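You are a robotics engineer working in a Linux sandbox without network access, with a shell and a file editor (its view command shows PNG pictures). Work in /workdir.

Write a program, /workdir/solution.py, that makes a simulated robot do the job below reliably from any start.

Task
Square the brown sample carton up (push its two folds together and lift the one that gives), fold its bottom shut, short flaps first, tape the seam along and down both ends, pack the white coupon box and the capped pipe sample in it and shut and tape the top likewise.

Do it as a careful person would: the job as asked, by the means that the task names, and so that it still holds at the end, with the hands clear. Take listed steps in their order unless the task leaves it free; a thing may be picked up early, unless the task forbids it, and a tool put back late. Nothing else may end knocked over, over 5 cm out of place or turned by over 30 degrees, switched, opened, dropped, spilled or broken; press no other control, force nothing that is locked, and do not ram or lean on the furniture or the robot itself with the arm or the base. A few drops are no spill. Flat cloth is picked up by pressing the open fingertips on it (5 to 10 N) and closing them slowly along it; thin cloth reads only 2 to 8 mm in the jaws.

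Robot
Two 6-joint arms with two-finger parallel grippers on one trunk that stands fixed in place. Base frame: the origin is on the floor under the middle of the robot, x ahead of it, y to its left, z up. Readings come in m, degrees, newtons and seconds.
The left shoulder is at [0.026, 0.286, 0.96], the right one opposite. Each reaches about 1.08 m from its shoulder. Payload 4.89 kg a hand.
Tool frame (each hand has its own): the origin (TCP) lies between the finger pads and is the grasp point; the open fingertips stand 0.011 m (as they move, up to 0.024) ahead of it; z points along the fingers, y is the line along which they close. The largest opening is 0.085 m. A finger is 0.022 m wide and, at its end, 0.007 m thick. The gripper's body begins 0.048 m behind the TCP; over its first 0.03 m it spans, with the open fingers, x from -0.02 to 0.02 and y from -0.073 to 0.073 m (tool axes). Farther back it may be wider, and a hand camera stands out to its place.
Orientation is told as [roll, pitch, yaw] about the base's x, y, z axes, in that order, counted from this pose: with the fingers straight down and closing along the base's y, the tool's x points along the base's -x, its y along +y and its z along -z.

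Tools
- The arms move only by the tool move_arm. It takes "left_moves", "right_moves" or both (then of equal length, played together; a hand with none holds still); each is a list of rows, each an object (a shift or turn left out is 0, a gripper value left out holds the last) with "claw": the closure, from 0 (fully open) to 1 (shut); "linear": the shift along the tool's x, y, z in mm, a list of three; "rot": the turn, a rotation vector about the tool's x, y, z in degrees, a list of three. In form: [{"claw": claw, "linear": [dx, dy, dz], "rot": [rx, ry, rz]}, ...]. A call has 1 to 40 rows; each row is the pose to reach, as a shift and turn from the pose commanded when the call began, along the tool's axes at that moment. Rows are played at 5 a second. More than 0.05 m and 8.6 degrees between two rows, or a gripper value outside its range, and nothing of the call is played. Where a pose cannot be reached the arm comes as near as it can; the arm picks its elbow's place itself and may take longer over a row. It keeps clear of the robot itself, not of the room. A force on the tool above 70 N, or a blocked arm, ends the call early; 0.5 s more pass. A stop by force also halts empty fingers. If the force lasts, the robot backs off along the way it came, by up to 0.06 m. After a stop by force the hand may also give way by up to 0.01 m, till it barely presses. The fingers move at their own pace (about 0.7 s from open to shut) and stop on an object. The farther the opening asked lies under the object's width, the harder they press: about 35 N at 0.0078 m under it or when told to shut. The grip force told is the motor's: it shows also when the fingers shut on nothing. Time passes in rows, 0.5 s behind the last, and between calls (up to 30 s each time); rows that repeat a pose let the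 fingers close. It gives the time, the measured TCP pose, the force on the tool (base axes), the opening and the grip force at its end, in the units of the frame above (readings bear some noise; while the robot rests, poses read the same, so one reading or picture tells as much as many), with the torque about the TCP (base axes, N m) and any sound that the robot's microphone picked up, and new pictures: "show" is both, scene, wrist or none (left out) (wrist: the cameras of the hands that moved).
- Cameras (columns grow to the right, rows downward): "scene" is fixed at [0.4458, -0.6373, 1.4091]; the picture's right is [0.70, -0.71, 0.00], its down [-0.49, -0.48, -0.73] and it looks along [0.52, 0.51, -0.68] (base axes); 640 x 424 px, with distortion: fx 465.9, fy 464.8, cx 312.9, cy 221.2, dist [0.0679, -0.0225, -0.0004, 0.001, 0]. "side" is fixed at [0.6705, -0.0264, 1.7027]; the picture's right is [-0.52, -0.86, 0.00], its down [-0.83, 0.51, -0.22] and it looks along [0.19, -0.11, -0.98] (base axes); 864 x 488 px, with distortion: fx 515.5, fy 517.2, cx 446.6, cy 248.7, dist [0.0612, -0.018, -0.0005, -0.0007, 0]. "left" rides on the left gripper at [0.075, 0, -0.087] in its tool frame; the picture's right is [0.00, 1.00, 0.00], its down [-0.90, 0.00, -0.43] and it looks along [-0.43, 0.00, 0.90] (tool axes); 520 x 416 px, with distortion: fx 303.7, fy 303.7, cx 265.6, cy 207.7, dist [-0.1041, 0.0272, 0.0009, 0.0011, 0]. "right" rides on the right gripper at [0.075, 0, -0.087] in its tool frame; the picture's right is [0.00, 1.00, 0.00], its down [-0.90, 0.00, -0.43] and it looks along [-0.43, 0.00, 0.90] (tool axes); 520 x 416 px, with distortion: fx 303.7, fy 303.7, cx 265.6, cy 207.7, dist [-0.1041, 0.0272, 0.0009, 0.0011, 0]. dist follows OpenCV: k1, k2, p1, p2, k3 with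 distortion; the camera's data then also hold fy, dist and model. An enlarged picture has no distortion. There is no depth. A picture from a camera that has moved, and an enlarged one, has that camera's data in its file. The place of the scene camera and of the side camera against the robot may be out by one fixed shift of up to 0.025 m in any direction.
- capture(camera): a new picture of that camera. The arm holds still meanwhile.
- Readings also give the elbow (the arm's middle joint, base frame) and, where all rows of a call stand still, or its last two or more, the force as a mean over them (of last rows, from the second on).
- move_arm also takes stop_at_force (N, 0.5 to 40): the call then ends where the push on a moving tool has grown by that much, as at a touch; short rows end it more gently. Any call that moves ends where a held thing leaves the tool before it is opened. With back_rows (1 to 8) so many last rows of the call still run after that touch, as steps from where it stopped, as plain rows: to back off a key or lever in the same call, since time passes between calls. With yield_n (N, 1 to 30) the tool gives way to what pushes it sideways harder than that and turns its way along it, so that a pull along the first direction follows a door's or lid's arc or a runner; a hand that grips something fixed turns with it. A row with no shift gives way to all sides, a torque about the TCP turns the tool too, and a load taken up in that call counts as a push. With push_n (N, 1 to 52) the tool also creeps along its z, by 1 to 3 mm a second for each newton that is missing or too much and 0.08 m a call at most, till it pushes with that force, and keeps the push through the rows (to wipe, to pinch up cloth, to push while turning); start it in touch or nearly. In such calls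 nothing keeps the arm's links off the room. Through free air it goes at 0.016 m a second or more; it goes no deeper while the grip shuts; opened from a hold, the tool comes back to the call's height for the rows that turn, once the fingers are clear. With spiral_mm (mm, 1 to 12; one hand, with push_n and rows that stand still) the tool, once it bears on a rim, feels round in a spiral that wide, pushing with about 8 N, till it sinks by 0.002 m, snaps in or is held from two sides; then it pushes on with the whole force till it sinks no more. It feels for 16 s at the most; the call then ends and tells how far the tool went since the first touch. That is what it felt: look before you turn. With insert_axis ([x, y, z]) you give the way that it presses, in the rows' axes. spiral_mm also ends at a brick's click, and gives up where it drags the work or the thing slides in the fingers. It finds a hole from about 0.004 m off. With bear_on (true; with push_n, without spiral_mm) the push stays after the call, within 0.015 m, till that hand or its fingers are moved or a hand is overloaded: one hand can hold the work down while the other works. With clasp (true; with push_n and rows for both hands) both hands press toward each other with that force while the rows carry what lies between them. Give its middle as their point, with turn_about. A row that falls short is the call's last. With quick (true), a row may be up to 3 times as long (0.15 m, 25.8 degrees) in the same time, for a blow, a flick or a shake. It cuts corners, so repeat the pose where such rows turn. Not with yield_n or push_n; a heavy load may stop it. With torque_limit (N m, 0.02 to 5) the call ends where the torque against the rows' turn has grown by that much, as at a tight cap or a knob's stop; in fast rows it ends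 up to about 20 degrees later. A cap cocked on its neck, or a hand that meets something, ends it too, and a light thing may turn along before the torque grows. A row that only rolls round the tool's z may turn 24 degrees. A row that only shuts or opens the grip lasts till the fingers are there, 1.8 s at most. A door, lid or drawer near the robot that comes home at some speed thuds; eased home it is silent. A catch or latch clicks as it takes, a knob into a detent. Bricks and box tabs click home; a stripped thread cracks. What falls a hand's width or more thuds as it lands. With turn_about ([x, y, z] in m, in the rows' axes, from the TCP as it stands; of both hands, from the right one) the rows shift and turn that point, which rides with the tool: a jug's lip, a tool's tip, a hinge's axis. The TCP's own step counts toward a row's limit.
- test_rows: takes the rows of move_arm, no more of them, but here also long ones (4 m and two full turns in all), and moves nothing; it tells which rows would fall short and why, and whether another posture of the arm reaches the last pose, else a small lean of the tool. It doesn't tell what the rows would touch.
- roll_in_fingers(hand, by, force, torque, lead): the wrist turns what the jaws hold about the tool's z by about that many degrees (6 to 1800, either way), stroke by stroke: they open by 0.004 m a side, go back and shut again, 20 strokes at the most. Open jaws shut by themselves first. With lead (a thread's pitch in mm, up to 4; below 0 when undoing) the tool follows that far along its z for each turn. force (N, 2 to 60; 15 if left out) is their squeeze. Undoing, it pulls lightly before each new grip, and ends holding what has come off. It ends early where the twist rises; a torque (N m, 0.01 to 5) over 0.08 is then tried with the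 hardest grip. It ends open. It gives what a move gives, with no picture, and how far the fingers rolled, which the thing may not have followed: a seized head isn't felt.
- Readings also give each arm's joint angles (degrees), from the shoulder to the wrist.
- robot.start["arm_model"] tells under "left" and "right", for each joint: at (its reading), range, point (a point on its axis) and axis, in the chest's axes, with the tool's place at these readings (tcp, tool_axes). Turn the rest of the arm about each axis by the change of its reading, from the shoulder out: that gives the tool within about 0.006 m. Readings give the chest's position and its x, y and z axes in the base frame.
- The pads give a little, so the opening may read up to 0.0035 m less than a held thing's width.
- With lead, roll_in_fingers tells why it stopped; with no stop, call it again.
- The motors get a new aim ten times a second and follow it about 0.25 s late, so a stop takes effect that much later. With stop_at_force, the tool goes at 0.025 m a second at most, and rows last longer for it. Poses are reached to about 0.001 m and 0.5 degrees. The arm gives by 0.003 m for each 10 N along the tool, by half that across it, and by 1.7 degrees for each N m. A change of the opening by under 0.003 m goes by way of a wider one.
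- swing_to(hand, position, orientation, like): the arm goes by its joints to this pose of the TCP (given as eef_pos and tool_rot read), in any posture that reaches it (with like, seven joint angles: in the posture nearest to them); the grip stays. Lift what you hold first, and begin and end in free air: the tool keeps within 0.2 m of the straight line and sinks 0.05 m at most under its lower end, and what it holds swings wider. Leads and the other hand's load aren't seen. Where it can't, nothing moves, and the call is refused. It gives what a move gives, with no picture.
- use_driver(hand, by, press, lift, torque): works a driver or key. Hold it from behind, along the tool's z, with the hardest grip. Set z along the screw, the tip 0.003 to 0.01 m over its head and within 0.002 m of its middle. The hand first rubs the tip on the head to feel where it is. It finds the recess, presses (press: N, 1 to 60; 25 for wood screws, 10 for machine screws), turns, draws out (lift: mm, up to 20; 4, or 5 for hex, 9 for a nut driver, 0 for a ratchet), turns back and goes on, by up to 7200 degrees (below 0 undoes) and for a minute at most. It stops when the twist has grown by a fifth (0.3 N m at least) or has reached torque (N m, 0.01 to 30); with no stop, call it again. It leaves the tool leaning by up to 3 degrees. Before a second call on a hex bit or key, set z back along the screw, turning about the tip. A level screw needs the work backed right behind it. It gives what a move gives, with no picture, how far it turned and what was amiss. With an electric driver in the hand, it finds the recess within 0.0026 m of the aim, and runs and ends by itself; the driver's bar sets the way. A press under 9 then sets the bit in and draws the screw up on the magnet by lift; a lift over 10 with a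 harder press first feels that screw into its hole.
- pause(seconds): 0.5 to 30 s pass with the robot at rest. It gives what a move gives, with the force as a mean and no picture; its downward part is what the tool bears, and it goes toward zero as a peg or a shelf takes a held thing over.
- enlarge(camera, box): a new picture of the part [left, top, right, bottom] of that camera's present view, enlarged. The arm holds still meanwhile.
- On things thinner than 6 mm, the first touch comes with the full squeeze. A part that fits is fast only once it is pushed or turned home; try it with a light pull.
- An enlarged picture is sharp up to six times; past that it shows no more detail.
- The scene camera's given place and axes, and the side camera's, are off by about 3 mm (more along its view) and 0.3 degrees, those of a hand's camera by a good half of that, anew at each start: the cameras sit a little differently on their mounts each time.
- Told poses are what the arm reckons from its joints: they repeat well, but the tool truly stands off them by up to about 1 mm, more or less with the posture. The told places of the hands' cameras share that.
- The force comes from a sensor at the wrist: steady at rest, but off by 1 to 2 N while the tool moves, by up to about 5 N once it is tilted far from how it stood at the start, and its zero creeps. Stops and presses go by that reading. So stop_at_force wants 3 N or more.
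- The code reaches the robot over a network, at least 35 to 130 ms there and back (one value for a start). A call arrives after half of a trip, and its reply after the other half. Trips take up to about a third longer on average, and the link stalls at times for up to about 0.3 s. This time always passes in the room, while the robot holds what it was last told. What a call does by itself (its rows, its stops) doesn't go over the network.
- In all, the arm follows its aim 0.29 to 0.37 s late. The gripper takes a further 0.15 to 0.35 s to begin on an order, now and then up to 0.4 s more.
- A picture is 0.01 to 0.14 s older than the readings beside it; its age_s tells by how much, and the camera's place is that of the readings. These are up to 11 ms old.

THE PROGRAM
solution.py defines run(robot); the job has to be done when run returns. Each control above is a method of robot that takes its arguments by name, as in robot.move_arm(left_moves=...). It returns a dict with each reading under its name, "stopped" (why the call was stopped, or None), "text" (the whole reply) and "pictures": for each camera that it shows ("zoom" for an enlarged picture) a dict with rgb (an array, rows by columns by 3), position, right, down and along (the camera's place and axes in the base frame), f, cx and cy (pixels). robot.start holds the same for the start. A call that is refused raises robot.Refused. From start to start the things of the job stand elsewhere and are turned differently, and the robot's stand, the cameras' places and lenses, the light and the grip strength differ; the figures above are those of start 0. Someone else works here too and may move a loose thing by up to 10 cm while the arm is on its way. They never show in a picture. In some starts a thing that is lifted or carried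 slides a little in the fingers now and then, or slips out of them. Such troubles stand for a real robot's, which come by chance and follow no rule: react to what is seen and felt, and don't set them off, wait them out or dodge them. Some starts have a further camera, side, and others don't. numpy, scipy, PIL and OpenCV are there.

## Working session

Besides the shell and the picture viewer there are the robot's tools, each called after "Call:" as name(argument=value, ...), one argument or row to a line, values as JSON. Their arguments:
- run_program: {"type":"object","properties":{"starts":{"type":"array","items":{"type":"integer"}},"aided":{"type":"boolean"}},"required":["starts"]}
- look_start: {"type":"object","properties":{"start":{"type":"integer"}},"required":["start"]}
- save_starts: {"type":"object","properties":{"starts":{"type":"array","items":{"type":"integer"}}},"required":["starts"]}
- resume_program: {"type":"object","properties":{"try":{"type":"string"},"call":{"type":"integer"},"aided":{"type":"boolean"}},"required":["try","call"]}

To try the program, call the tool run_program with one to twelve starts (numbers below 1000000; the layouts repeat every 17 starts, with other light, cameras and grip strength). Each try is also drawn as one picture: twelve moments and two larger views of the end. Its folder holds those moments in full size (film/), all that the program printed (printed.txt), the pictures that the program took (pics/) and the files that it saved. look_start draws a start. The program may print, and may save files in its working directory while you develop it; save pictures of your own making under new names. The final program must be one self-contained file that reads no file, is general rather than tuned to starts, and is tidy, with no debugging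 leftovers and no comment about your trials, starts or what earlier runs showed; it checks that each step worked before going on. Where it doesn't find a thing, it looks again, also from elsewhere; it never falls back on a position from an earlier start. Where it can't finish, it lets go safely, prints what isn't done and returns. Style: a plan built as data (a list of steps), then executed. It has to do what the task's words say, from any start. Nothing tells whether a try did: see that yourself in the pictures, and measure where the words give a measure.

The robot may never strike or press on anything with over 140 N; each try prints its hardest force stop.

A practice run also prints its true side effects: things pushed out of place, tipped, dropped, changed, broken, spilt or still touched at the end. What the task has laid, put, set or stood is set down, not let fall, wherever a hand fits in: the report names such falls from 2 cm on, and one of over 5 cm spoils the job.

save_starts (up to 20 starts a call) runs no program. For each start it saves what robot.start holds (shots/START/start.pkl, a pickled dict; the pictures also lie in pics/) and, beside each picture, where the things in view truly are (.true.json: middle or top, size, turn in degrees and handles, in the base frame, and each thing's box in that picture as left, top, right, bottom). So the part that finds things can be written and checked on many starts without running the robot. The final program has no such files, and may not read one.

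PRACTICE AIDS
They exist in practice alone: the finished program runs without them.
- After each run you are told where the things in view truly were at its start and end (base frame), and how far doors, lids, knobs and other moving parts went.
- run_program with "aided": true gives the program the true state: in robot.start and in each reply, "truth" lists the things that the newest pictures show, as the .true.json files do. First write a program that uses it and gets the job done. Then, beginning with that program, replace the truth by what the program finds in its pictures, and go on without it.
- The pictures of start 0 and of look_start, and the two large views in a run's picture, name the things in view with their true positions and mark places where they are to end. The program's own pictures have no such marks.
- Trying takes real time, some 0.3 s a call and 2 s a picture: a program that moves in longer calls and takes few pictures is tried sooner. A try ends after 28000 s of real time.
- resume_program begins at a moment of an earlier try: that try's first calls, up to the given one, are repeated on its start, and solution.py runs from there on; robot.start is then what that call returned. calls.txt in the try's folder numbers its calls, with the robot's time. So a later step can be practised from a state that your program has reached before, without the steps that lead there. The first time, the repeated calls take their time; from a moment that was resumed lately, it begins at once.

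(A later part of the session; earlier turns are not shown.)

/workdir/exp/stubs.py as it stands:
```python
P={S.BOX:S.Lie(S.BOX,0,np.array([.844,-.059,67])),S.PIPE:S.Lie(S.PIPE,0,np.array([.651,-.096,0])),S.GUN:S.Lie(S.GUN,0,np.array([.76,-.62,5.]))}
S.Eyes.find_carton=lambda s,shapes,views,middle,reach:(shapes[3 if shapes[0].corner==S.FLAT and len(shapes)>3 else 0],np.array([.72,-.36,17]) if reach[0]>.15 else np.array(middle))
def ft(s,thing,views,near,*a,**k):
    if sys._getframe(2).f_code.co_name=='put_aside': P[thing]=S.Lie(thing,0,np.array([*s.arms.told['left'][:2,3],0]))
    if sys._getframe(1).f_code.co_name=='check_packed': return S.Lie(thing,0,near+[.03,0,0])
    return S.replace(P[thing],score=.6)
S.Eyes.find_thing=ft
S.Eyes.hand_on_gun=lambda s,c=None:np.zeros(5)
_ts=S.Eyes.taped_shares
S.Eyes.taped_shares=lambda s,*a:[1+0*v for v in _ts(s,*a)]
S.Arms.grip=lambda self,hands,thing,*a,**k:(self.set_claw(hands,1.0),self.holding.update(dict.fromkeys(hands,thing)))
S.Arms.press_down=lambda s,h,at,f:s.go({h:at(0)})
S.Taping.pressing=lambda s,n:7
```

```bash
cd /workdir && cut -c1-200 runs/071_start171/log.txt | sed -n '/pack the coupon/,$p' | sed 's/bb=90 //; s/fb=90 //; s/lb=90 //; s/rb=90 //'
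```

```text
== 13 pack the coupon box @10
#11  L[690,150,1060] F[0.2,0.2,-0.2] o85.2 W=88.0 C[658,-50,792] y90 t90
#12  L[523,191,1059] F[0.1,0.3,-0.6] o85.2 W=88.0 C[658,-50,792] y90 t90
  look5 coupon box (0, array([ 0.654 ,  0.192 , -2.0041])) [0.58, 0.44] err (array([ 0., -2.,  0.]), 0.0, 0) 0.3s
#15 test_rows W=88.0 C[658,-50,792] y90 t90
#16  L[654,191,851] F[0.1,0.2,-0.1] o78.3 W=88.0 C[658,-50,792] y90 t90
  look6 coupon box (0, array([0.654, 0.194, 0.   ])) [0.57, 0.41] err (array([0., 0., 0.]), 0.0, 0) 0.5s
#18 test_rows W=88.0 C[658,-50,792] y90 t90
#19  L[654,193,841] F[0.2,0.3,0.3] o78.3 W=88.0 C[658,-50,792] y90 t90
#20  L[653,193,772] F[0.3,-0.1,0.1] o78.3 W=88.0 C[658,-50,792] y90 t90
#21  L[653,192,771] F[-0.8,0.3,1.3] o50.1 g40 W=88.0 C[658,-50,792] y90 t90
#22  L[734,-47,973] F[0.0,0.7,-2.6] o50.1 W=88.0 C[658,-50,792] y90 t90
#23  L[762,-48,829] F[0.1,0.0,-3.1] o50.1 W=88.0 C[658,-50,792] y90 t90
#24  L[762,-48,798] F[0.5,0.4,-2.5] o50.1 W=88.0 C[658,-50,792] y90 t90
#25  L[762,-48,786] F[0.2,0.3,-1.6] o50.1 | stopped in row 9 (left hand): touch W=88.0 C[658,-50,792] y90 t90
#26  L[762,-48,786] F[0.7,0.2,-0.6] o60.3 W=88.0 C[658,-50,792] y90 t90
#27  L[733,-47,972] F[0.4,0.5,-0.6] o60.3 W=88.0 C[658,-50,792] y90 t90
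#28  L[732,-47,1040] F[0.5,0.5,-0.5] o60.3 R[635,-250,1160] F[0.5,0.3,-0.1] o85.2 W=88.0 C[658,-50,792] y90 t90
#29  L[635,153,1160] F[0.1,0.9,0.1] o85.2 R[635,-247,1160] F[0.3,-0.5,0.3] o85.2 W=88.0 C[658,-50,792] y90 t90
  look7 carton [ 0.734 -0.048  0.   ] [0.28] 90.0 (90.0, 90.0) (0.0, 0.0) err (array([-0.8,  2. ,  0.3]), 90.0, 90) 0.4s
#32  L[734,-48,970] F[0.5,0.6,-0.4] o85.2 W=88.0 C[658,-50,792] y90 t90
  look8 coupon box (0, array([ 0.768 , -0.051 , 90.1867])) [0.47, 0.37] err (array([-2., -2., -7.]), -89.0, 0) 0.3s
#34  L[735,-48,1040] F[0.3,0.0,-0.8] o85.2 R[635,-247,1160] F[1.0,-0.1,-0.3] o85.2 W=88.0 C[658,-50,792] y90 t90
#35  L[635,153,1160] F[0.2,0.6,-0.2] o85.2 R[635,-247,1160] F[0.5,-0.3,0.3] o85.2 W=88.0 C[658,-50,792] y90 t90
== 14 pack the pipe sample @35
#36  L[635,153,1160] F[0.0,0.6,-0.2] o85.2 W=88.0 C[658,-50,792] y90 t90
#37  L[662,220,1060] F[0.2,-0.4,-0.4] o85.2 W=88.0 C[658,-50,792] y90 t90
  look10 pipe sample (0, array([0.791, 0.22 , 0.   ])) [0.7, 0.59] err (array([-1., -2.,  0.]), -123.0, 0) 0.2s
#40 test_rows W=88.0 C[658,-50,792] y90 t90
#41  L[790,220,864] F[0.2,0.4,0.0] o78.3 W=88.0 C[658,-50,792] y90 t90
  look11 pipe sample (0, array([0.793, 0.221, 0.   ])) [0.65, 0.42] err (array([ 1., -1.,  0.]), -123.0, 0) 0.3s
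#43 test_rows W=88.0 C[658,-50,792] y90 t90
#44  L[793,221,854] F[0.1,0.0,0.4] o78.3 W=88.0 C[658,-50,792] y90 t90
#45  L[793,222,784] F[-0.1,0.2,-0.2] o78.3 W=88.0 C[658,-50,792] y90 t90
#46  L[793,222,784] F[0.0,0.1,0.0] o51.3 g40 W=88.0 C[658,-50,792] y90 t90
#47  L[735,-48,985] F[0.3,0.4,-1.5] o51.3 W=88.0 C[658,-50,792] y90 t90
#48  L[706,-48,841] F[0.3,0.1,-1.2] o51.3 W=88.0 C[658,-50,792] y90 t90
#49  L[706,-49,811] F[0.0,0.4,-1.4] o51.3 W=88.0 C[658,-50,792] y90 t90
#50  L[706,-49,794] F[0.0,0.4,0.6] o51.3 | stopped in row 9 (left hand): touch W=88.0 C[658,-50,792] y90 t90
#51  L[706,-49,794] F[-0.3,0.5,0.5] o61.2 W=88.0 C[658,-50,792] y90 t90
#52  L[734,-48,984] F[0.4,0.4,-0.5] o61.2 W=88.0 C[658,-50,792] y90 t90
#53  L[734,-48,1040] F[0.3,0.1,-0.6] o61.2 R[635,-247,1160] F[0.8,-0.1,-0.1] o85.2 W=88.0 C[658,-50,792] y90 t90
#54  L[636,153,1161] F[-0.1,0.3,-0.4] o85.2 R[635,-247,1160] F[0.7,0.0,-0.3] o85.2 W=88.0 C[658,-50,792] y90 t90
  look12 carton [ 0.734 -0.047  0.   ] [0.25] 90.0 (90.0, 90.0) (0.0, 0.0) err (array([-0.8,  3. ,  0.3]), 90.0, 90) 0.4s
#57  L[734,-46,970] F[0.1,0.3,-0.4] o85.2 W=88.0 C[658,-50,792] y90 t90
  look13 pipe sample (0, array([ 0.695, -0.05 ,  0.   ])) [0.62, 0.4] err (array([-1., -2., -4.]), 157.0, 0) 0.2s
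#59  L[735,-46,1039] F[0.4,0.1,-0.7] o85.2 R[635,-247,1160] F[0.5,0.0,-0.3] o85.2 W=88.0 C[658,-50,792] y90 t90
#60  L[635,152,1159] F[-0.1,0.6,-0.5] o85.2 R[635,-247,1160] F[0.4,0.2,0.0] o85.2 W=88.0 C[658,-50,792] y90 t90
!! DONE
```

```bash
cd /workdir && cat src/{core,things,vision,eyes,job}.py > solution.py && awk 'length>120' solution.py; diff solution.py old/final_068.py; cp solution.py old/final_072.py; timeout 500 python3 mock.py | tail -5; cmp solution.py old/final_072.py
```

```text
917,919c917,919
<     arms.go({LEFT: [inside(0.05, 0), inside(0.04, 23)]}, spin=15, stop_at_force=12)
<     if not arms.move({LEFT: inside(0.01, 23)}, stop_at_force=10):
<         arms.move({LEFT: inside(-0.01, 23)}, speed=0.012, stop_at_force=4)
---
>     arms.go({LEFT: [inside(0.05, 0), inside(0.04, 20)]}, spin=15, stop_at_force=12)
>     if not arms.move({LEFT: inside(0.01, 20)}, stop_at_force=10):
>         arms.move({LEFT: inside(-0.01, 20)}, speed=0.012, stop_at_force=4)
921c921
<     way_out = [inside(0.012, 20), inside(0.035, 17), inside(0.06, 0), inside(0.19, 0)]
---
>     way_out = [inside(0.012, 17), inside(0.035, 14), inside(0.06, 0), inside(0.19, 0)]
  reach right ['succeeds', 'stand_up', 'go'] [ 0.58  -0.258  0.792] 0.016
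The carton is packed, shut and taped.
mock calls 288
grep: log.txt: No such file or directory
```

Call:
run_program(
  starts=[172,173,174,175,176,177,178,179,180,181,182,183],
)

```text
start 172: the program ran to its end; ended at 975 s after 406 calls; force stops 0; side effects: none; picture: runs/072_start172/film.png
truly, at the start (base frame, m): brown sample carton middle [0.781, 0.004, 0.742], turned -99.0 degrees; white coupon box middle [0.809, 0.193, 0.756], turned -103.0 degrees; brown sample carton inside top [0.737, 0.011, 0.818], turned -99.0 degrees; capped pipe sample middle [0.73, 0.247, 0.762], turned 161.0 degrees; brown sample carton back bottom flap middle [0.669, -0.13, 0.751], turned to 0.0 degrees (shut 90.0, open 0.0); brown sample carton back wall middle [0.757, -0.144, 0.751], turned to 178.0 degrees (shut 90.0, open 0.0); brown sample carton back top flap middle [0.845, -0.158, 0.751], turned to 0.0 degrees (shut 90.0, open 0.0); brown sample carton front bottom flap middle [0.693, 0.018, 0.742], turned to 0.0 degrees (shut 90.0, open 0.0); brown sample carton left bottom flap middle [0.703, 0.052, 0.748], turned to 0.0 degrees (shut 90.0, open 0.0); red tape gun middle [0.834, -0.436, 0.769], turned 10.0 degrees; brown sample carton left wall middle [0.786, 0.039, 0.748], turned to 2.0 degrees (shut 90.0, open 0.0); brown sample carton front top flap middle [0.869, -0.01, 0.742], turned to 0.0 degrees (shut 90.0, open 0.0)
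truly, at the end (base frame, m): brown sample carton middle [0.72, 0.024, 0.792], turned 2.0 degrees; white coupon box middle [0.731, -0.092, 0.763], turned -179.0 degrees; brown sample carton inside top [0.722, -0.053, 0.748], turned 2.0 degrees; capped pipe sample middle [0.727, -0.011, 0.765], turned -10.0 degrees; brown sample carton back top flap middle [0.729, -0.091, 0.843], turned to 90.1 degrees (shut 90.0, open 0.0); brown sample carton front top flap middle [0.721, -0.014, 0.843], turned to 90.4 degrees (shut 90.0, open 0.0); brown sample carton left top flap middle [0.651, -0.054, 0.838], turned to 91.6 degrees (shut 90.0, open 0.0); brown sample carton back wall middle [0.73, -0.129, 0.792], turned to 92.2 degrees (shut 90.0, open 0.0); brown sample carton right top flap middle [0.799, -0.051, 0.837], turned to 92.9 degrees (shut 90.0, open 0.0); brown sample carton left wall middle [0.613, -0.056, 0.792], turned to 87.8 degrees (shut 90.0, open 0.0)
truly, parts that move: brown sample carton back bottom flap turns from 90 (shut) to 0 (open) degrees: 0 at the start, 0 to 90.4 on the way, 90 at the end; brown sample carton back wall turns from 90 (shut) to 0 (open) degrees: 178 at the start, 45 to 178 on the way, 92.2 at the end; brown sample carton back top flap turns from 90 (shut) to 0 (open) degrees: 0 at the start, 0 to 90.4 on the way, 90.1 at the end; brown sample carton front bottom flap turns from 90 (shut) to 0 (open) degrees: 0 at the start, -0.9 to 90.4 on the way, 90 at the end; brown sample carton left bottom flap turns from 90 (shut) to 0 (open) degrees: 0 at the start, -3.5 to 170.7 on the way, 89.7 at the end; brown sample carton left wall turns from 90 (shut) to 0 (open) degrees: 2 at the start, 2 to 135 on the way, 87.8 at the end; brown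 sample carton front top flap turns from 90 (shut) to 0 (open) degrees: 0 at the start, -0.1 to 90.4 on the way, 90.4 at the end; brown sample carton left top flap turns from 90 (shut) to 0 (open) degrees: 0 at the start, 0 to 168.7 on the way, 91.6 at the end
The carton is packed, shut and taped.

start 173: the program ran to its end; ended at 1000 s after 437 calls; force stops 0; side effects: none; picture: runs/072_start173/film.png
truly, at the start (base frame, m): brown sample carton middle [0.701, -0.291, 0.742], turned -73.0 degrees; white coupon box middle [0.844, -0.059, 0.756], turned 67.0 degrees; brown sample carton inside top [0.658, -0.304, 0.818], turned -73.0 degrees; capped pipe sample middle [0.651, -0.096, 0.762], turned -170.0 degrees; brown sample carton front bottom flap middle [0.616, -0.317, 0.742], turned to 0.0 degrees (shut 90.0, open 0.0); brown sample carton back bottom flap middle [0.66, -0.461, 0.751], turned to 0.0 degrees (shut 90.0, open 0.0); brown sample carton left bottom flap middle [0.609, -0.283, 0.748], turned to 0.0 degrees (shut 90.0, open 0.0); brown sample carton right bottom flap middle [0.674, -0.493, 0.744], turned to -0.0 degrees (shut 90.0, open 0.0); brown sample carton back wall middle [0.745, -0.434, 0.751], turned to 178.0 degrees (shut 90.0, open 0.0); brown sample carton left wall middle [0.69, -0.258, 0.748], turned to 2.0 degrees (shut 90.0, open 0.0); brown sample carton right wall middle [0.755, -0.468, 0.744], turned to 2.0 degrees (shut 90.0, open 0.0); brown sample carton left top flap middle [0.771, -0.233, 0.748], turned to 0.0 degrees (shut 90.0, open 0.0); brown sample carton front top flap middle [0.785, -0.265, 0.742], turned to 0.0 degrees (shut 90.0, open 0.0); brown sample carton back top flap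 middle [0.83, -0.408, 0.751], turned to 0.0 degrees (shut 90.0, open 0.0); brown sample carton right top flap middle [0.836, -0.443, 0.744], turned to -0.0 degrees (shut 90.0, open 0.0)
truly, at the end (base frame, m): brown sample carton middle [0.722, 0.024, 0.792], turned 2.0 degrees; white coupon box middle [0.726, -0.094, 0.763], turned -178.0 degrees; brown sample carton inside top [0.724, -0.053, 0.748], turned 2.0 degrees; capped pipe sample middle [0.727, -0.013, 0.765], turned 37.0 degrees; brown sample carton back top flap middle [0.731, -0.091, 0.843], turned to 90.1 degrees (shut 90.0, open 0.0); brown sample carton front top flap middle [0.723, -0.014, 0.843], turned to 90.4 degrees (shut 90.0, open 0.0); brown sample carton left top flap middle [0.653, -0.054, 0.838], turned to 91.2 degrees (shut 90.0, open 0.0); brown sample carton back wall middle [0.732, -0.13, 0.792], turned to 92.1 degrees (shut 90.0, open 0.0); brown sample carton right top flap middle [0.801, -0.052, 0.838], turned to 92.0 degrees (shut 90.0, open 0.0); brown sample carton left wall middle [0.615, -0.057, 0.792], turned to 87.9 degrees (shut 90.0, open 0.0)
truly, parts that move: brown sample carton front bottom flap turns from 90 (shut) to 0 (open) degrees: 0 at the start, -0.5 to 90.4 on the way, 90 at the end; brown sample carton back bottom flap turns from 90 (shut) to 0 (open) degrees: 0 at the start, 0 to 90.4 on the way, 90 at the end; brown sample carton left bottom flap turns from 90 (shut) to 0 (open) degrees: 0 at the start, -2.8 to 170.5 on the way, 89.7 at the end; brown sample carton right bottom flap turns from 90 (shut) to 0 (open) degrees: -0 at the start, -1 to 168.9 on the way, 89.7 at the end; brown sample carton back wall turns from 90 (shut) to 0 (open) degrees: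 178 at the start, 45 to 178 on the way, 92.1 at the end; brown sample carton left wall turns from 90 (shut) to 0 (open) degrees: 2 at the start, 2 to 135 on the way, 87.9 at the end; brown sample carton right wall turns from 90 (shut) to 0 (open) degrees: 2 at the start, 2 to 135 on the way, 87.9 at the end; brown sample carton left top flap turns from 90 (shut) to 0 (open) degrees: 0 at the start, 0 to 168 on the way, 91.2 at the end
Trouble at 'slide the flat carton between the hands': the flat carton is not on the work spot
The carton is packed, shut and taped.

start 174: the program ran to its end; ended at 946 s after 407 calls; force stops 0; side effects: none; picture: runs/072_start174/film.png
truly, at the start (base frame, m): brown sample carton middle [0.857, -0.057, 0.742], turned -83.0 degrees; white coupon box middle [0.998, 0.248, 0.756], turned -28.0 degrees; brown sample carton inside top [0.813, -0.062, 0.818], turned -83.0 degrees; capped pipe sample middle [0.815, 0.23, 0.762], turned -21.0 degrees; brown sample carton back bottom flap middle [0.787, -0.216, 0.751], turned to 0.0 degrees (shut 90.0, open 0.0); brown sample carton right bottom flap middle [0.795, -0.25, 0.744], turned to -0.0 degrees (shut 90.0, open 0.0); brown sample carton front bottom flap middle [0.769, -0.067, 0.742], turned to 0.0 degrees (shut 90.0, open 0.0); brown sample carton back wall middle [0.875, -0.205, 0.751], turned to 178.0 degrees (shut 90.0, open 0.0); brown sample carton left bottom flap middle [0.768, -0.032, 0.748], turned to 0.0 degrees (shut 90.0, open 0.0); brown sample carton right wall middle [0.879, -0.24, 0.744], turned to 2.0 degrees (shut 90.0, open 0.0); red tape gun middle [0.844, -0.395, 0.769], turned -12.0 degrees; brown sample carton left wall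 middle [0.853, -0.022, 0.748], turned to 2.0 degrees (shut 90.0, open 0.0); brown sample carton back top flap middle [0.963, -0.194, 0.751], turned to 0.0 degrees (shut 90.0, open 0.0)
truly, at the end (base frame, m): brown sample carton middle [0.729, 0.023, 0.792], turned 1.0 degrees; white coupon box middle [0.726, -0.093, 0.762], turned -177.0 degrees; brown sample carton inside top [0.73, -0.054, 0.748], turned 1.0 degrees; capped pipe sample middle [0.725, -0.015, 0.765], turned 172.0 degrees; brown sample carton back top flap middle [0.736, -0.093, 0.843], turned to 90.1 degrees (shut 90.0, open 0.0); brown sample carton front top flap middle [0.729, -0.016, 0.843], turned to 90.4 degrees (shut 90.0, open 0.0); brown sample carton left top flap middle [0.659, -0.054, 0.837], turned to 92.6 degrees (shut 90.0, open 0.0); brown sample carton back wall middle [0.736, -0.131, 0.792], turned to 92.1 degrees (shut 90.0, open 0.0); brown sample carton right top flap middle [0.806, -0.055, 0.838], turned to 91.1 degrees (shut 90.0, open 0.0); brown sample carton left wall middle [0.621, -0.056, 0.792], turned to 87.9 degrees (shut 90.0, open 0.0)
truly, parts that move: brown sample carton back bottom flap turns from 90 (shut) to 0 (open) degrees: 0 at the start, -0.6 to 90.4 on the way, 90 at the end; brown sample carton right bottom flap turns from 90 (shut) to 0 (open) degrees: -0 at the start, -0.6 to 171.4 on the way, 89.7 at the end; brown sample carton front bottom flap turns from 90 (shut) to 0 (open) degrees: 0 at the start, -0.4 to 90.4 on the way, 90 at the end; brown sample carton back wall turns from 90 (shut) to 0 (open) degrees: 178 at the start, 45 to 178 on the way, 92.1 at the end; brown sample carton left bottom flap turns from 90 (shut) to 0 (open)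 degrees: 0 at the start, -1.1 to 168.1 on the way, 89.7 at the end; brown sample carton right wall turns from 90 (shut) to 0 (open) degrees: 2 at the start, 2 to 135 on the way, 87.9 at the end; brown sample carton left wall turns from 90 (shut) to 0 (open) degrees: 2 at the start, 2 to 135 on the way, 87.9 at the end; brown sample carton back top flap turns from 90 (shut) to 0 (open) degrees: 0 at the start, 0 to 90.4 on the way, 90.1 at the end
The carton is packed, shut and taped.

start 175: the program ran to its end; ended at 961 s after 399 calls; force stops 0; side effects: none; picture: runs/072_start175/film.png
truly, at the start (base frame, m): brown sample carton middle [0.765, -0.081, 0.742], turned -55.0 degrees; white coupon box middle [0.888, 0.122, 0.756], turned -102.0 degrees; brown sample carton inside top [0.729, -0.106, 0.818], turned -55.0 degrees; capped pipe sample middle [0.744, 0.186, 0.762], turned -25.0 degrees; brown sample carton front bottom flap middle [0.692, -0.131, 0.742], turned to 0.0 degrees (shut 90.0, open 0.0); brown sample carton back bottom flap middle [0.777, -0.255, 0.751], turned to 0.0 degrees (shut 90.0, open 0.0); brown sample carton left bottom flap middle [0.676, -0.1, 0.748], turned to 0.0 degrees (shut 90.0, open 0.0); brown sample carton right bottom flap middle [0.801, -0.281, 0.744], turned to -0.0 degrees (shut 90.0, open 0.0); brown sample carton back wall middle [0.851, -0.204, 0.751], turned to 178.0 degrees (shut 90.0, open 0.0); brown sample carton left wall middle [0.745, -0.052, 0.748], turned to 2.0 degrees (shut 90.0, open 0.0); red tape gun middle [0.876, -0.468, 0.769], turned 26.0 degrees; brown sample carton left top flap middle [0.815, -0.004, 0.748], turned to 0.0 degrees (shut 90.0, open 0.0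); brown sample carton front top flap middle [0.839, -0.03, 0.742], turned to 0.0 degrees (shut 90.0, open 0.0)
truly, at the end (base frame, m): brown sample carton middle [0.722, 0.028, 0.792], turned 1.0 degrees; white coupon box middle [0.728, -0.089, 0.763], turned -178.0 degrees; brown sample carton inside top [0.724, -0.049, 0.748], turned 1.0 degrees; capped pipe sample middle [0.729, -0.009, 0.765], turned 170.0 degrees; brown sample carton front top flap middle [0.723, -0.011, 0.843], turned to 90.4 degrees (shut 90.0, open 0.0); brown sample carton back top flap middle [0.731, -0.088, 0.843], turned to 90.1 degrees (shut 90.0, open 0.0); brown sample carton left top flap middle [0.653, -0.05, 0.839], turned to 90.9 degrees (shut 90.0, open 0.0); brown sample carton back wall middle [0.731, -0.126, 0.792], turned to 92.3 degrees (shut 90.0, open 0.0); brown sample carton right top flap middle [0.8, -0.049, 0.837], turned to 92.8 degrees (shut 90.0, open 0.0); brown sample carton left wall middle [0.615, -0.052, 0.792], turned to 87.7 degrees (shut 90.0, open 0.0)
truly, parts that move: brown sample carton front bottom flap turns from 90 (shut) to 0 (open) degrees: 0 at the start, -0.1 to 90.4 on the way, 90 at the end; brown sample carton back bottom flap turns from 90 (shut) to 0 (open) degrees: 0 at the start, 0 to 90.4 on the way, 90 at the end; brown sample carton left bottom flap turns from 90 (shut) to 0 (open) degrees: 0 at the start, -2.8 to 169.8 on the way, 89.7 at the end; brown sample carton right bottom flap turns from 90 (shut) to 0 (open) degrees: -0 at the start, -1.5 to 167.8 on the way, 89.7 at the end; brown sample carton back wall turns from 90 (shut) to 0 (open) degrees: 178 at the start, 45 to 178 on the way, 92.3 at the end; brown sample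 carton left wall turns from 90 (shut) to 0 (open) degrees: 2 at the start, 2 to 135 on the way, 87.7 at the end; brown sample carton left top flap turns from 90 (shut) to 0 (open) degrees: 0 at the start, 0 to 165.4 on the way, 90.9 at the end; brown sample carton front top flap turns from 90 (shut) to 0 (open) degrees: 0 at the start, 0 to 90.4 on the way, 90.4 at the end
The carton is packed, shut and taped.

start 176: the program ran to its end; ended at 941 s after 407 calls; force stops 0; side effects: none; picture: runs/072_start176/film.png
truly, at the start (base frame, m): brown sample carton middle [0.806, -0.134, 0.742], turned -117.0 degrees; white coupon box middle [0.94, 0.062, 0.756], turned -16.0 degrees; brown sample carton inside top [0.767, -0.114, 0.818], turned -117.0 degrees; capped pipe sample middle [0.783, 0.182, 0.762], turned -20.0 degrees; brown sample carton right wall middle [0.723, -0.299, 0.744], turned to 2.0 degrees (shut 90.0, open 0.0); brown sample carton back wall middle [0.739, -0.268, 0.751], turned to 178.0 degrees (shut 90.0, open 0.0); brown sample carton right top flap middle [0.798, -0.337, 0.744], turned to -0.0 degrees (shut 90.0, open 0.0); brown sample carton back top flap middle [0.818, -0.308, 0.751], turned to 0.0 degrees (shut 90.0, open 0.0); brown sample carton right bottom flap middle [0.647, -0.261, 0.744], turned to -0.0 degrees (shut 90.0, open 0.0); brown sample carton back bottom flap middle [0.659, -0.228, 0.751], turned to 0.0 degrees (shut 90.0, open 0.0); red tape gun middle [0.818, -0.575, 0.769], turned 17.0 degrees; brown sample carton front top flap middle [0.886, -0.174, 0.742], turned to 0.0 degrees (shut 90.0, open 0.0); brown sample carton front bottom flap middle [0.727, -0.094, 0.742], turned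 to 0.0 degrees (shut 90.0, open 0.0); brown sample carton left wall middle [0.822, -0.103, 0.748], turned to 2.0 degrees (shut 90.0, open 0.0); brown sample carton left top flap middle [0.898, -0.141, 0.748], turned to 0.0 degrees (shut 90.0, open 0.0); brown sample carton left bottom flap middle [0.746, -0.064, 0.748], turned to 0.0 degrees (shut 90.0, open 0.0)
truly, at the end (base frame, m): brown sample carton middle [0.724, 0.027, 0.792], turned 1.0 degrees; white coupon box middle [0.727, -0.087, 0.763], turned -178.0 degrees; brown sample carton inside top [0.725, -0.049, 0.748], turned 1.0 degrees; capped pipe sample middle [0.727, -0.009, 0.765], turned 170.0 degrees; brown sample carton front top flap middle [0.724, -0.011, 0.843], turned to 90.4 degrees (shut 90.0, open 0.0); brown sample carton back top flap middle [0.728, -0.088, 0.843], turned to 90.1 degrees (shut 90.0, open 0.0); brown sample carton left top flap middle [0.653, -0.05, 0.838], turned to 91.0 degrees (shut 90.0, open 0.0); brown sample carton back wall middle [0.729, -0.126, 0.792], turned to 91.2 degrees (shut 90.0, open 0.0); brown sample carton right top flap middle [0.8, -0.049, 0.839], turned to 90.8 degrees (shut 90.0, open 0.0); brown sample carton left wall middle [0.615, -0.051, 0.792], turned to 88.8 degrees (shut 90.0, open 0.0)
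truly, parts that move: brown sample carton right wall turns from 90 (shut) to 0 (open) degrees: 2 at the start, 2 to 135 on the way, 88.8 at the end; brown sample carton back wall turns from 90 (shut) to 0 (open) degrees: 178 at the start, 45 to 178 on the way, 91.2 at the end; brown sample carton right top flap turns from 90 (shut) to 0 (open) degrees: -0 at the start, -0.1 to 168 on the way, 90.8 at the end; brown sample carton back top flap turns from 90 (shut) to 0 (open) degrees: 0 at the start, 0 to 90.4 on the way, 90.1 at the end; brown sample carton right bottom flap turns from 90 (shut) to 0 (open) degrees: -0 at the start, -0.2 to 166.1 on the way, 89.7 at the end; brown sample carton back bottom flap turns from 90 (shut) to 0 (open) degrees: 0 at the start, 0 to 90.5 on the way, 90 at the end; brown sample carton front top flap turns from 90 (shut) to 0 (open) degrees: 0 at the start, -0.2 to 90.4 on the way, 90.4 at the end; brown sample carton front bottom flap turns from 90 (shut) to 0 (open) degrees: 0 at the start, -0.8 to 90.5 on the way, 90 at the end
The carton is packed, shut and taped.

start 177: the program ran to its end; ended at 970 s after 411 calls; force stops 0; side effects: none; picture: runs/072_start177/film.png
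truly, at the start (base frame, m): brown sample carton middle [0.804, -0.144, 0.742], turned -80.0 degrees; white coupon box middle [0.867, 0.025, 0.756], turned -179.0 degrees; brown sample carton inside top [0.76, -0.152, 0.818], turned -80.0 degrees; capped pipe sample middle [0.691, 0.097, 0.762], turned -112.0 degrees; brown sample carton back bottom flap middle [0.741, -0.307, 0.751], turned to 0.0 degrees (shut 90.0, open 0.0); brown sample carton front bottom flap middle [0.716, -0.159, 0.742], turned to 0.0 degrees (shut 90.0, open 0.0); brown sample carton left bottom flap middle [0.714, -0.124, 0.748], turned to 0.0 degrees (shut 90.0, open 0.0); brown sample carton back wall middle [0.829, -0.292, 0.751], turned to 178.0 degrees (shut 90.0, open 0.0); brown sample carton left wall middle [0.798, -0.11, 0.748], turned to 2.0 degrees (shut 90.0, open 0.0); brown sample carton back top flap middle [0.916, -0.277, 0.751], turned to 0.0 degrees (shut 90.0, open 0.0); red tape gun middle [0.813, -0.516, 0.769], turned 12.0 degrees; brown sample carton front top flap middle [0.891, -0.129, 0.742], turned to 0.0 degrees (shut 90.0, open 0.0); brown sample carton left top flap middle [0.881, -0.095, 0.748], turned to 0.0 degrees (shut 90.0, open 0.0)
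truly, at the end (base frame, m): brown sample carton middle [0.719, 0.026, 0.792], turned 2.0 degrees; white coupon box middle [0.73, -0.088, 0.763], turned 5.0 degrees; brown sample carton inside top [0.723, -0.051, 0.748], turned 2.0 degrees; capped pipe sample middle [0.727, -0.011, 0.765], turned 88.0 degrees; brown sample carton front top flap middle [0.721, -0.013, 0.843], turned to 90.4 degrees (shut 90.0, open 0.0); brown sample carton back top flap middle [0.73, -0.089, 0.843], turned to 90.1 degrees (shut 90.0, open 0.0); brown sample carton left top flap middle [0.652, -0.053, 0.839], turned to 90.8 degrees (shut 90.0, open 0.0); brown sample carton back wall middle [0.731, -0.128, 0.792], turned to 92.2 degrees (shut 90.0, open 0.0); brown sample carton right top flap middle [0.799, -0.049, 0.838], turned to 92.2 degrees (shut 90.0, open 0.0); brown sample carton left wall middle [0.613, -0.056, 0.792], turned to 87.8 degrees (shut 90.0, open 0.0)
truly, parts that move: brown sample carton back bottom flap turns from 90 (shut) to 0 (open) degrees: 0 at the start, 0 to 90.4 on the way, 90 at the end; brown sample carton front bottom flap turns from 90 (shut) to 0 (open) degrees: 0 at the start, -0.6 to 90.4 on the way, 90 at the end; brown sample carton left bottom flap turns from 90 (shut) to 0 (open) degrees: 0 at the start, -1.6 to 166.3 on the way, 89.7 at the end; brown sample carton back wall turns from 90 (shut) to 0 (open) degrees: 178 at the start, 45 to 178 on the way, 92.2 at the end; brown sample carton left wall turns from 90 (shut) to 0 (open) degrees: 2 at the start, 2 to 135 on the way, 87.8 at the end; brown sample carton back top flap turns from 90 (shut) to 0 (open) degrees: 0 at the start, -0.1 to 90.4 on the way, 90.1 at the end; brown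 sample carton front top flap turns from 90 (shut) to 0 (open) degrees: 0 at the start, -0.1 to 90.4 on the way, 90.4 at the end; brown sample carton left top flap turns from 90 (shut) to 0 (open) degrees: 0 at the start, 0 to 165.9 on the way, 90.8 at the end
The carton is packed, shut and taped.

start 178: the program ran to its end; ended at 993 s after 426 calls; force stops 0; side effects: none; picture: runs/072_start178/film.png
truly, at the start (base frame, m): white coupon box middle [0.692, 0.123, 0.756], turned -117.0 degrees; brown sample carton inside top [0.735, -0.071, 0.818], turned -112.0 degrees; capped pipe sample middle [0.913, 0.104, 0.762], turned 90.0 degrees; brown sample carton back bottom flap middle [0.639, -0.193, 0.751], turned to 0.0 degrees (shut 90.0, open 0.0); brown sample carton right bottom flap middle [0.629, -0.227, 0.744], turned to -0.0 degrees (shut 90.0, open 0.0); brown sample carton back wall middle [0.721, -0.226, 0.751], turned to 178.0 degrees (shut 90.0, open 0.0); brown sample carton right wall middle [0.708, -0.259, 0.744], turned to 2.0 degrees (shut 90.0, open 0.0); brown sample carton right top flap middle [0.787, -0.291, 0.744], turned to -0.0 degrees (shut 90.0, open 0.0); brown sample carton back top flap middle [0.803, -0.259, 0.751], turned to 0.0 degrees (shut 90.0, open 0.0); brown sample carton front bottom flap middle [0.694, -0.054, 0.742], turned to 0.0 degrees (shut 90.0, open 0.0); brown sample carton left bottom flap middle [0.711, -0.023, 0.748], turned to 0.0 degrees (shut 90.0, open 0.0); red tape gun middle [0.839, -0.435, 0.769], turned 26.0 degrees; brown sample carton left wall middle [0.79, -0.055, 0.748], turned to 2.0 degrees (shut 90.0, open 0.0); brown sample carton front top flap middle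 [0.859, -0.12, 0.742], turned to 0.0 degrees (shut 90.0, open 0.0); brown sample carton left top flap middle [0.869, -0.086, 0.748], turned to 0.0 degrees (shut 90.0, open 0.0)
truly, at the end (base frame, m): brown sample carton middle [0.724, 0.025, 0.792], turned 1.0 degrees; white coupon box middle [0.729, -0.096, 0.763], turned 1.0 degrees; brown sample carton inside top [0.725, -0.052, 0.748], turned 1.0 degrees; capped pipe sample middle [0.727, -0.013, 0.765], turned -70.0 degrees; brown sample carton back top flap middle [0.731, -0.09, 0.843], turned to 90.0 degrees (shut 90.0, open 0.0); brown sample carton front top flap middle [0.725, -0.013, 0.843], turned to 90.4 degrees (shut 90.0, open 0.0); brown sample carton left top flap middle [0.654, -0.051, 0.838], turned to 91.2 degrees (shut 90.0, open 0.0); brown sample carton back wall middle [0.732, -0.128, 0.792], turned to 92.3 degrees (shut 90.0, open 0.0); brown sample carton right top flap middle [0.802, -0.052, 0.838], turned to 92.2 degrees (shut 90.0, open 0.0); brown sample carton left wall middle [0.616, -0.053, 0.792], turned to 87.7 degrees (shut 90.0, open 0.0)
truly, parts that move: brown sample carton back bottom flap turns from 90 (shut) to 0 (open) degrees: 0 at the start, 0 to 90.4 on the way, 90 at the end; brown sample carton right bottom flap turns from 90 (shut) to 0 (open) degrees: -0 at the start, -0.3 to 169.8 on the way, 89.7 at the end; brown sample carton back wall turns from 90 (shut) to 0 (open) degrees: 178 at the start, 45 to 178 on the way, 92.3 at the end; brown sample carton right wall turns from 90 (shut) to 0 (open) degrees: 2 at the start, 2 to 135 on the way, 87.7 at the end; brown sample carton right top flap turns from 90 (shut) to 0 (open) degrees: -0 at the start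, -0.3 to 170.3 on the way, 92.2 at the end; brown sample carton back top flap turns from 90 (shut) to 0 (open) degrees: 0 at the start, -0.4 to 90.4 on the way, 90 at the end; brown sample carton front bottom flap turns from 90 (shut) to 0 (open) degrees: 0 at the start, -0.6 to 90.4 on the way, 90 at the end; brown sample carton left bottom flap turns from 90 (shut) to 0 (open) degrees: 0 at the start, -2.8 to 169 on the way, 89.7 at the end
The carton is packed, shut and taped.

start 179: the program ran to its end; ended at 1012 s after 426 calls; force stops 0; side effects: none; picture: runs/072_start179/film.png
truly, at the start (base frame, m): brown sample carton middle [0.849, -0.163, 0.742], turned -103.0 degrees; white coupon box middle [0.785, 0.046, 0.756], turned -173.0 degrees; brown sample carton inside top [0.805, -0.153, 0.818], turned -103.0 degrees; capped pipe sample middle [0.803, 0.13, 0.762], turned -56.0 degrees; brown sample carton back bottom flap middle [0.729, -0.29, 0.751], turned to 0.0 degrees (shut 90.0, open 0.0); brown sample carton left bottom flap middle [0.773, -0.11, 0.748], turned to 0.0 degrees (shut 90.0, open 0.0); brown sample carton back wall middle [0.816, -0.309, 0.751], turned to 178.0 degrees (shut 90.0, open 0.0); brown sample carton front bottom flap middle [0.762, -0.144, 0.742], turned to 0.0 degrees (shut 90.0, open 0.0); brown sample carton left wall middle [0.856, -0.129, 0.748], turned to 2.0 degrees (shut 90.0, open 0.0); brown sample carton back top flap middle [0.902, -0.329, 0.751], turned to 0.0 degrees (shut 90.0, open 0.0)
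truly, at the end (base frame, m): brown sample carton middle [0.723, 0.027, 0.792], turned 1.0 degrees; white coupon box middle [0.73, -0.09, 0.763], turned 3.0 degrees; brown sample carton inside top [0.725, -0.05, 0.748], turned 1.0 degrees; capped pipe sample middle [0.728, -0.012, 0.765], turned 148.0 degrees; brown sample carton front top flap middle [0.724, -0.012, 0.843], turned to 90.4 degrees (shut 90.0, open 0.0); brown sample carton back top flap middle [0.732, -0.089, 0.843], turned to 90.1 degrees (shut 90.0, open 0.0); brown sample carton left top flap middle [0.654, -0.051, 0.838], turned to 91.7 degrees (shut 90.0, open 0.0); brown sample carton back wall middle [0.733, -0.127, 0.792], turned to 92.4 degrees (shut 90.0, open 0.0); brown sample carton right top flap middle [0.802, -0.05, 0.838], turned to 92.4 degrees (shut 90.0, open 0.0); brown sample carton left wall middle [0.616, -0.053, 0.792], turned to 87.6 degrees (shut 90.0, open 0.0)
truly, parts that move: brown sample carton back bottom flap turns from 90 (shut) to 0 (open) degrees: 0 at the start, 0 to 90.4 on the way, 90 at the end; brown sample carton left bottom flap turns from 90 (shut) to 0 (open) degrees: 0 at the start, -3 to 171.2 on the way, 89.7 at the end; brown sample carton back wall turns from 90 (shut) to 0 (open) degrees: 178 at the start, 45 to 178 on the way, 92.4 at the end; brown sample carton front bottom flap turns from 90 (shut) to 0 (open) degrees: 0 at the start, -0.2 to 90.4 on the way, 90 at the end; brown sample carton left wall turns from 90 (shut) to 0 (open) degrees: 2 at the start, 2 to 135 on the way, 87.6 at the end; brown sample carton back top flap turns from 90 (shut) to 0 (open) degrees: 0 at the start, 0 to 90.4 on the way, 90.1 at the end; brown sample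 carton right bottom flap turns from 90 (shut) to 0 (open) degrees: -0 at the start, -1.1 to 169.2 on the way, 89.7 at the end; brown sample carton right wall turns from 90 (shut) to 0 (open) degrees: 2 at the start, 2 to 135 on the way, 87.6 at the end
The carton is packed, shut and taped.

start 180: the program ran to its end; ended at 982 s after 426 calls; force stops 0; side effects: none; picture: runs/072_start180/film.png
truly, at the start (base frame, m): brown sample carton middle [0.746, -0.197, 0.742], turned -102.0 degrees; white coupon box middle [0.67, 0.033, 0.756], turned -72.0 degrees; brown sample carton inside top [0.703, -0.188, 0.818], turned -102.0 degrees; capped pipe sample middle [0.762, 0.198, 0.762], turned -94.0 degrees; brown sample carton back bottom flap middle [0.628, -0.325, 0.751], turned to 0.0 degrees (shut 90.0, open 0.0); brown sample carton back wall middle [0.715, -0.344, 0.751], turned to 178.0 degrees (shut 90.0, open 0.0); brown sample carton front bottom flap middle [0.659, -0.179, 0.742], turned to 0.0 degrees (shut 90.0, open 0.0); brown sample carton back top flap middle [0.802, -0.362, 0.751], turned to 0.0 degrees (shut 90.0, open 0.0); brown sample carton left bottom flap middle [0.671, -0.145, 0.748], turned to 0.0 degrees (shut 90.0, open 0.0); brown sample carton left wall middle [0.754, -0.163, 0.748], turned to 2.0 degrees (shut 90.0, open 0.0); brown sample carton front top flap middle [0.833, -0.216, 0.742], turned to 0.0 degrees (shut 90.0, open 0.0); brown sample carton left top flap middle [0.837, -0.181, 0.748], turned to 0.0 degrees (shut 90.0, open 0.0)
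truly, at the end (base frame, m): brown sample carton middle [0.725, 0.024, 0.792], turned 1.0 degrees; white coupon box middle [0.732, -0.094, 0.763], turned -180.0 degrees; brown sample carton inside top [0.727, -0.053, 0.748], turned 1.0 degrees; capped pipe sample middle [0.728, -0.014, 0.765], turned 104.0 degrees; brown sample carton back top flap middle [0.734, -0.091, 0.843], turned to 90.0 degrees (shut 90.0, open 0.0); brown sample carton front top flap middle [0.726, -0.014, 0.843], turned to 90.4 degrees (shut 90.0, open 0.0); brown sample carton left top flap middle [0.656, -0.053, 0.837], turned to 92.6 degrees (shut 90.0, open 0.0); brown sample carton back wall middle [0.735, -0.129, 0.792], turned to 92.2 degrees (shut 90.0, open 0.0); brown sample carton right top flap middle [0.804, -0.052, 0.838], turned to 91.2 degrees (shut 90.0, open 0.0); brown sample carton left wall middle [0.618, -0.055, 0.792], turned to 87.8 degrees (shut 90.0, open 0.0)
truly, parts that move: brown sample carton back bottom flap turns from 90 (shut) to 0 (open) degrees: 0 at the start, 0 to 90.4 on the way, 90 at the end; brown sample carton back wall turns from 90 (shut) to 0 (open) degrees: 178 at the start, 45 to 178 on the way, 92.2 at the end; brown sample carton front bottom flap turns from 90 (shut) to 0 (open) degrees: 0 at the start, -0.4 to 90.4 on the way, 90 at the end; brown sample carton back top flap turns from 90 (shut) to 0 (open) degrees: 0 at the start, 0 to 90.4 on the way, 90 at the end; brown sample carton left bottom flap turns from 90 (shut) to 0 (open) degrees: 0 at the start, -2.1 to 171.2 on the way, 89.7 at the end; brown sample carton left wall turns from 90 (shut) to 0 (open) degrees: 2 at the start, 2 to 135 on the way, 87.8 at the end; brown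 sample carton front top flap turns from 90 (shut) to 0 (open) degrees: 0 at the start, -0.1 to 90.4 on the way, 90.4 at the end; brown sample carton left top flap turns from 90 (shut) to 0 (open) degrees: 0 at the start, 0 to 170.5 on the way, 92.6 at the end
Trouble at 'make room': a move ended early: stopped in row 9 (left hand): the held thing left the tool; the commanded pose is now the measured one
Trouble at 'make room': a sample still lies in the way
The carton is packed, shut and taped.

start 181: the program ran to its end; ended at 1033 s after 438 calls; force stops 0; side effects: none; picture: runs/072_start181/film.png
truly, at the start (base frame, m): brown sample carton middle [0.848, -0.18, 0.742], turned -99.0 degrees; white coupon box middle [0.879, 0.112, 0.756], turned 18.0 degrees; brown sample carton inside top [0.804, -0.173, 0.818], turned -99.0 degrees; capped pipe sample middle [0.854, -0.012, 0.762], turned -84.0 degrees; brown sample carton right bottom flap middle [0.735, -0.349, 0.744], turned to -0.0 degrees (shut 90.0, open 0.0); brown sample carton back bottom flap middle [0.737, -0.314, 0.751], turned to 0.0 degrees (shut 90.0, open 0.0); brown sample carton right wall middle [0.819, -0.363, 0.744], turned to 2.0 degrees (shut 90.0, open 0.0); brown sample carton back wall middle [0.825, -0.328, 0.751], turned to 178.0 degrees (shut 90.0, open 0.0); brown sample carton front bottom flap middle [0.76, -0.166, 0.742], turned to 0.0 degrees (shut 90.0, open 0.0); brown sample carton left bottom flap middle [0.769, -0.132, 0.748], turned to 0.0 degrees (shut 90.0, open 0.0)
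truly, at the end (base frame, m): brown sample carton middle [0.722, 0.024, 0.792], turned 2.0 degrees; white coupon box middle [0.729, -0.09, 0.763], turned -178.0 degrees; brown sample carton inside top [0.724, -0.052, 0.748], turned 2.0 degrees; capped pipe sample middle [0.725, -0.012, 0.765], turned 127.0 degrees; brown sample carton back top flap middle [0.73, -0.091, 0.843], turned to 90.1 degrees (shut 90.0, open 0.0); brown sample carton front top flap middle [0.723, -0.014, 0.843], turned to 90.4 degrees (shut 90.0, open 0.0); brown sample carton left top flap middle [0.653, -0.053, 0.839], turned to 90.6 degrees (shut 90.0, open 0.0); brown sample carton back wall middle [0.731, -0.129, 0.792], turned to 92.1 degrees (shut 90.0, open 0.0); brown sample carton right top flap middle [0.8, -0.052, 0.837], turned to 93.1 degrees (shut 90.0, open 0.0); brown sample carton left wall middle [0.615, -0.056, 0.792], turned to 87.9 degrees (shut 90.0, open 0.0)
truly, parts that move: brown sample carton right bottom flap turns from 90 (shut) to 0 (open) degrees: -0 at the start, -0.1 to 166.2 on the way, 89.7 at the end; brown sample carton back bottom flap turns from 90 (shut) to 0 (open) degrees: 0 at the start, 0 to 90.4 on the way, 90 at the end; brown sample carton right wall turns from 90 (shut) to 0 (open) degrees: 2 at the start, 2 to 135 on the way, 87.9 at the end; brown sample carton back wall turns from 90 (shut) to 0 (open) degrees: 178 at the start, 45 to 178 on the way, 92.1 at the end; brown sample carton front bottom flap turns from 90 (shut) to 0 (open) degrees: 0 at the start, -0.1 to 90.4 on the way, 90 at the end; brown sample carton left bottom flap turns from 90 (shut) to 0 (open) degrees: 0 at the start, -3.1 to 170.9 on the way, 89.7 at the end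; brown sample carton right top flap turns from 90 (shut) to 0 (open) degrees: -0 at the start, -0 to 171 on the way, 93.1 at the end; brown sample carton back top flap turns from 90 (shut) to 0 (open) degrees: 0 at the start, -0.2 to 90.4 on the way, 90.1 at the end
Trouble at 'make room': a move ended early: stopped in row 9 (left hand): the held thing left the tool; the commanded pose is now the measured one
Trouble at 'make room': a sample still lies in the way
The carton is packed, shut and taped.

start 182: the program ran to its end; ended at 1038 s after 446 calls; force stops 0; side effects: none; picture: runs/072_start182/film.png
truly, at the start (base frame, m): brown sample carton middle [0.809, -0.096, 0.742], turned -108.0 degrees; white coupon box middle [0.85, 0.141, 0.756], turned -101.0 degrees; brown sample carton inside top [0.767, -0.082, 0.818], turned -108.0 degrees; capped pipe sample middle [0.734, 0.128, 0.762], turned -92.0 degrees; brown sample carton back bottom flap middle [0.679, -0.211, 0.751], turned to 0.0 degrees (shut 90.0, open 0.0); brown sample carton right bottom flap middle [0.671, -0.245, 0.744], turned to -0.0 degrees (shut 90.0, open 0.0); brown sample carton back wall middle [0.763, -0.238, 0.751], turned to 178.0 degrees (shut 90.0, open 0.0); brown sample carton front bottom flap middle [0.725, -0.068, 0.742], turned to 0.0 degrees (shut 90.0, open 0.0); brown sample carton right wall middle [0.752, -0.272, 0.744], turned to 2.0 degrees (shut 90.0, open 0.0); brown sample carton left bottom flap middle [0.739, -0.036, 0.748], turned to 0.0 degrees (shut 90.0, open 0.0); brown sample carton left wall middle [0.82, -0.062, 0.748], turned to 2.0 degrees (shut 90.0, open 0.0); brown sample carton back top flap middle [0.848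, -0.266, 0.751], turned to 0.0 degrees (shut 90.0, open 0.0); brown sample carton right top flap middle [0.833, -0.298, 0.744], turned to -0.0 degrees (shut 90.0, open 0.0)
truly, at the end (base frame, m): brown sample carton middle [0.727, 0.024, 0.792], turned 1.0 degrees; white coupon box middle [0.726, -0.09, 0.763], turned -179.0 degrees; brown sample carton inside top [0.729, -0.052, 0.748], turned 1.0 degrees; capped pipe sample middle [0.726, -0.011, 0.765], turned 104.0 degrees; brown sample carton back top flap middle [0.731, -0.091, 0.843], turned to 90.3 degrees (shut 90.0, open 0.0); brown sample carton front top flap middle [0.728, -0.014, 0.843], turned to 90.5 degrees (shut 90.0, open 0.0); brown sample carton left top flap middle [0.656, -0.054, 0.837], turned to 93.8 degrees (shut 90.0, open 0.0); brown sample carton back wall middle [0.731, -0.129, 0.792], turned to 90.4 degrees (shut 90.0, open 0.0); brown sample carton right top flap middle [0.803, -0.051, 0.837], turned to 93.2 degrees (shut 90.0, open 0.0); brown sample carton left wall middle [0.618, -0.055, 0.792], turned to 89.6 degrees (shut 90.0, open 0.0)
truly, parts that move: brown sample carton back bottom flap turns from 90 (shut) to 0 (open) degrees: 0 at the start, 0 to 90.5 on the way, 90 at the end; brown sample carton right bottom flap turns from 90 (shut) to 0 (open) degrees: -0 at the start, -1 to 170.2 on the way, 89.7 at the end; brown sample carton back wall turns from 90 (shut) to 0 (open) degrees: 178 at the start, 45 to 178 on the way, 90.4 at the end; brown sample carton front bottom flap turns from 90 (shut) to 0 (open) degrees: 0 at the start, -0.4 to 90.5 on the way, 90 at the end; brown sample carton right wall turns from 90 (shut) to 0 (open) degrees: 2 at the start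, 2 to 135 on the way, 89.6 at the end; brown sample carton left bottom flap turns from 90 (shut) to 0 (open) degrees: 0 at the start, -1.9 to 167.6 on the way, 89.7 at the end; brown sample carton left wall turns from 90 (shut) to 0 (open) degrees: 2 at the start, 2 to 135 on the way, 89.6 at the end; brown sample carton back top flap turns from 90 (shut) to 0 (open) degrees: 0 at the start, 0 to 90.5 on the way, 90.3 at the end
Trouble at 'tape the top': a move ended early: stopped in row 13 (right hand): the held thing left the tool; the commanded pose is now the measured one
Trouble at 'tape the top': the carton does not have the shape that it should
The carton is packed, shut and taped.

start 183: the program ran to its end; ended at 954 s after 402 calls; force stops 0; side effects: none; picture: runs/072_start183/film.png
truly, at the start (base frame, m): brown sample carton middle [0.8, -0.063, 0.742], turned -61.0 degrees; white coupon box middle [0.753, 0.143, 0.756], turned -20.0 degrees; brown sample carton inside top [0.761, -0.084, 0.818], turned -61.0 degrees; capped pipe sample middle [0.769, 0.312, 0.762], turned -158.0 degrees; brown sample carton back bottom flap middle [0.795, -0.237, 0.751], turned to 0.0 degrees (shut 90.0, open 0.0); brown sample carton front bottom flap middle [0.723, -0.106, 0.742], turned to 0.0 degrees (shut 90.0, open 0.0); brown sample carton left bottom flap middle [0.709, -0.073, 0.748], turned to 0.0 degrees (shut 90.0, open 0.0); brown sample carton back wall middle [0.873, -0.194, 0.751], turned to 178.0 degrees (shut 90.0, open 0.0); brown sample carton left wall middle [0.783, -0.032, 0.748], turned to 2.0 degrees (shut 90.0, open 0.0); red tape gun middle [0.883, -0.425, 0.769], turned 3.0 degrees; brown sample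 carton left top flap middle [0.858, 0.009, 0.748], turned to 0.0 degrees (shut 90.0, open 0.0); brown sample carton back top flap middle [0.951, -0.151, 0.751], turned to 0.0 degrees (shut 90.0, open 0.0); brown sample carton front top flap middle [0.878, -0.02, 0.742], turned to 0.0 degrees (shut 90.0, open 0.0)
truly, at the end (base frame, m): brown sample carton middle [0.721, 0.029, 0.792], turned 2.0 degrees; white coupon box middle [0.73, -0.086, 0.763], turned -177.0 degrees; brown sample carton inside top [0.723, -0.048, 0.748], turned 2.0 degrees; capped pipe sample middle [0.728, -0.006, 0.765], turned 37.0 degrees; brown sample carton front top flap middle [0.722, -0.009, 0.843], turned to 90.4 degrees (shut 90.0, open 0.0); brown sample carton back top flap middle [0.73, -0.086, 0.843], turned to 90.1 degrees (shut 90.0, open 0.0); brown sample carton left top flap middle [0.652, -0.049, 0.838], turned to 91.8 degrees (shut 90.0, open 0.0); brown sample carton back wall middle [0.732, -0.124, 0.792], turned to 92.1 degrees (shut 90.0, open 0.0); brown sample carton right top flap middle [0.8, -0.046, 0.837], turned to 93.0 degrees (shut 90.0, open 0.0); brown sample carton left wall middle [0.614, -0.052, 0.792], turned to 87.9 degrees (shut 90.0, open 0.0)
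truly, parts that move: brown sample carton back bottom flap turns from 90 (shut) to 0 (open) degrees: 0 at the start, 0 to 90.4 on the way, 90 at the end; brown sample carton front bottom flap turns from 90 (shut) to 0 (open) degrees: 0 at the start, 0 to 90.4 on the way, 90 at the end; brown sample carton left bottom flap turns from 90 (shut) to 0 (open) degrees: 0 at the start, -2.5 to 170.5 on the way, 89.7 at the end; brown sample carton back wall turns from 90 (shut) to 0 (open) degrees: 178 at the start, 45 to 178 on the way, 92.1 at the end; brown sample carton left wall turns from 90 (shut) to 0 (open) degrees: 2 at the start, 2 to 135 on the way, 87.9 at the end; brown sample carton left top flap turns from 90 (shut) to 0 (open) degrees: 0 at the start, 0 to 169.2 on the way, 91.8 at the end; brown sample carton back top flap turns from 90 (shut) to 0 (open) degrees: 0 at the start, -0.4 to 90.4 on the way, 90.1 at the end; brown sample carton front top flap turns from 90 (shut) to 0 (open) degrees: 0 at the start, -0.3 to 90.4 on the way, 90.4 at the end
The carton is packed, shut and taped.
```

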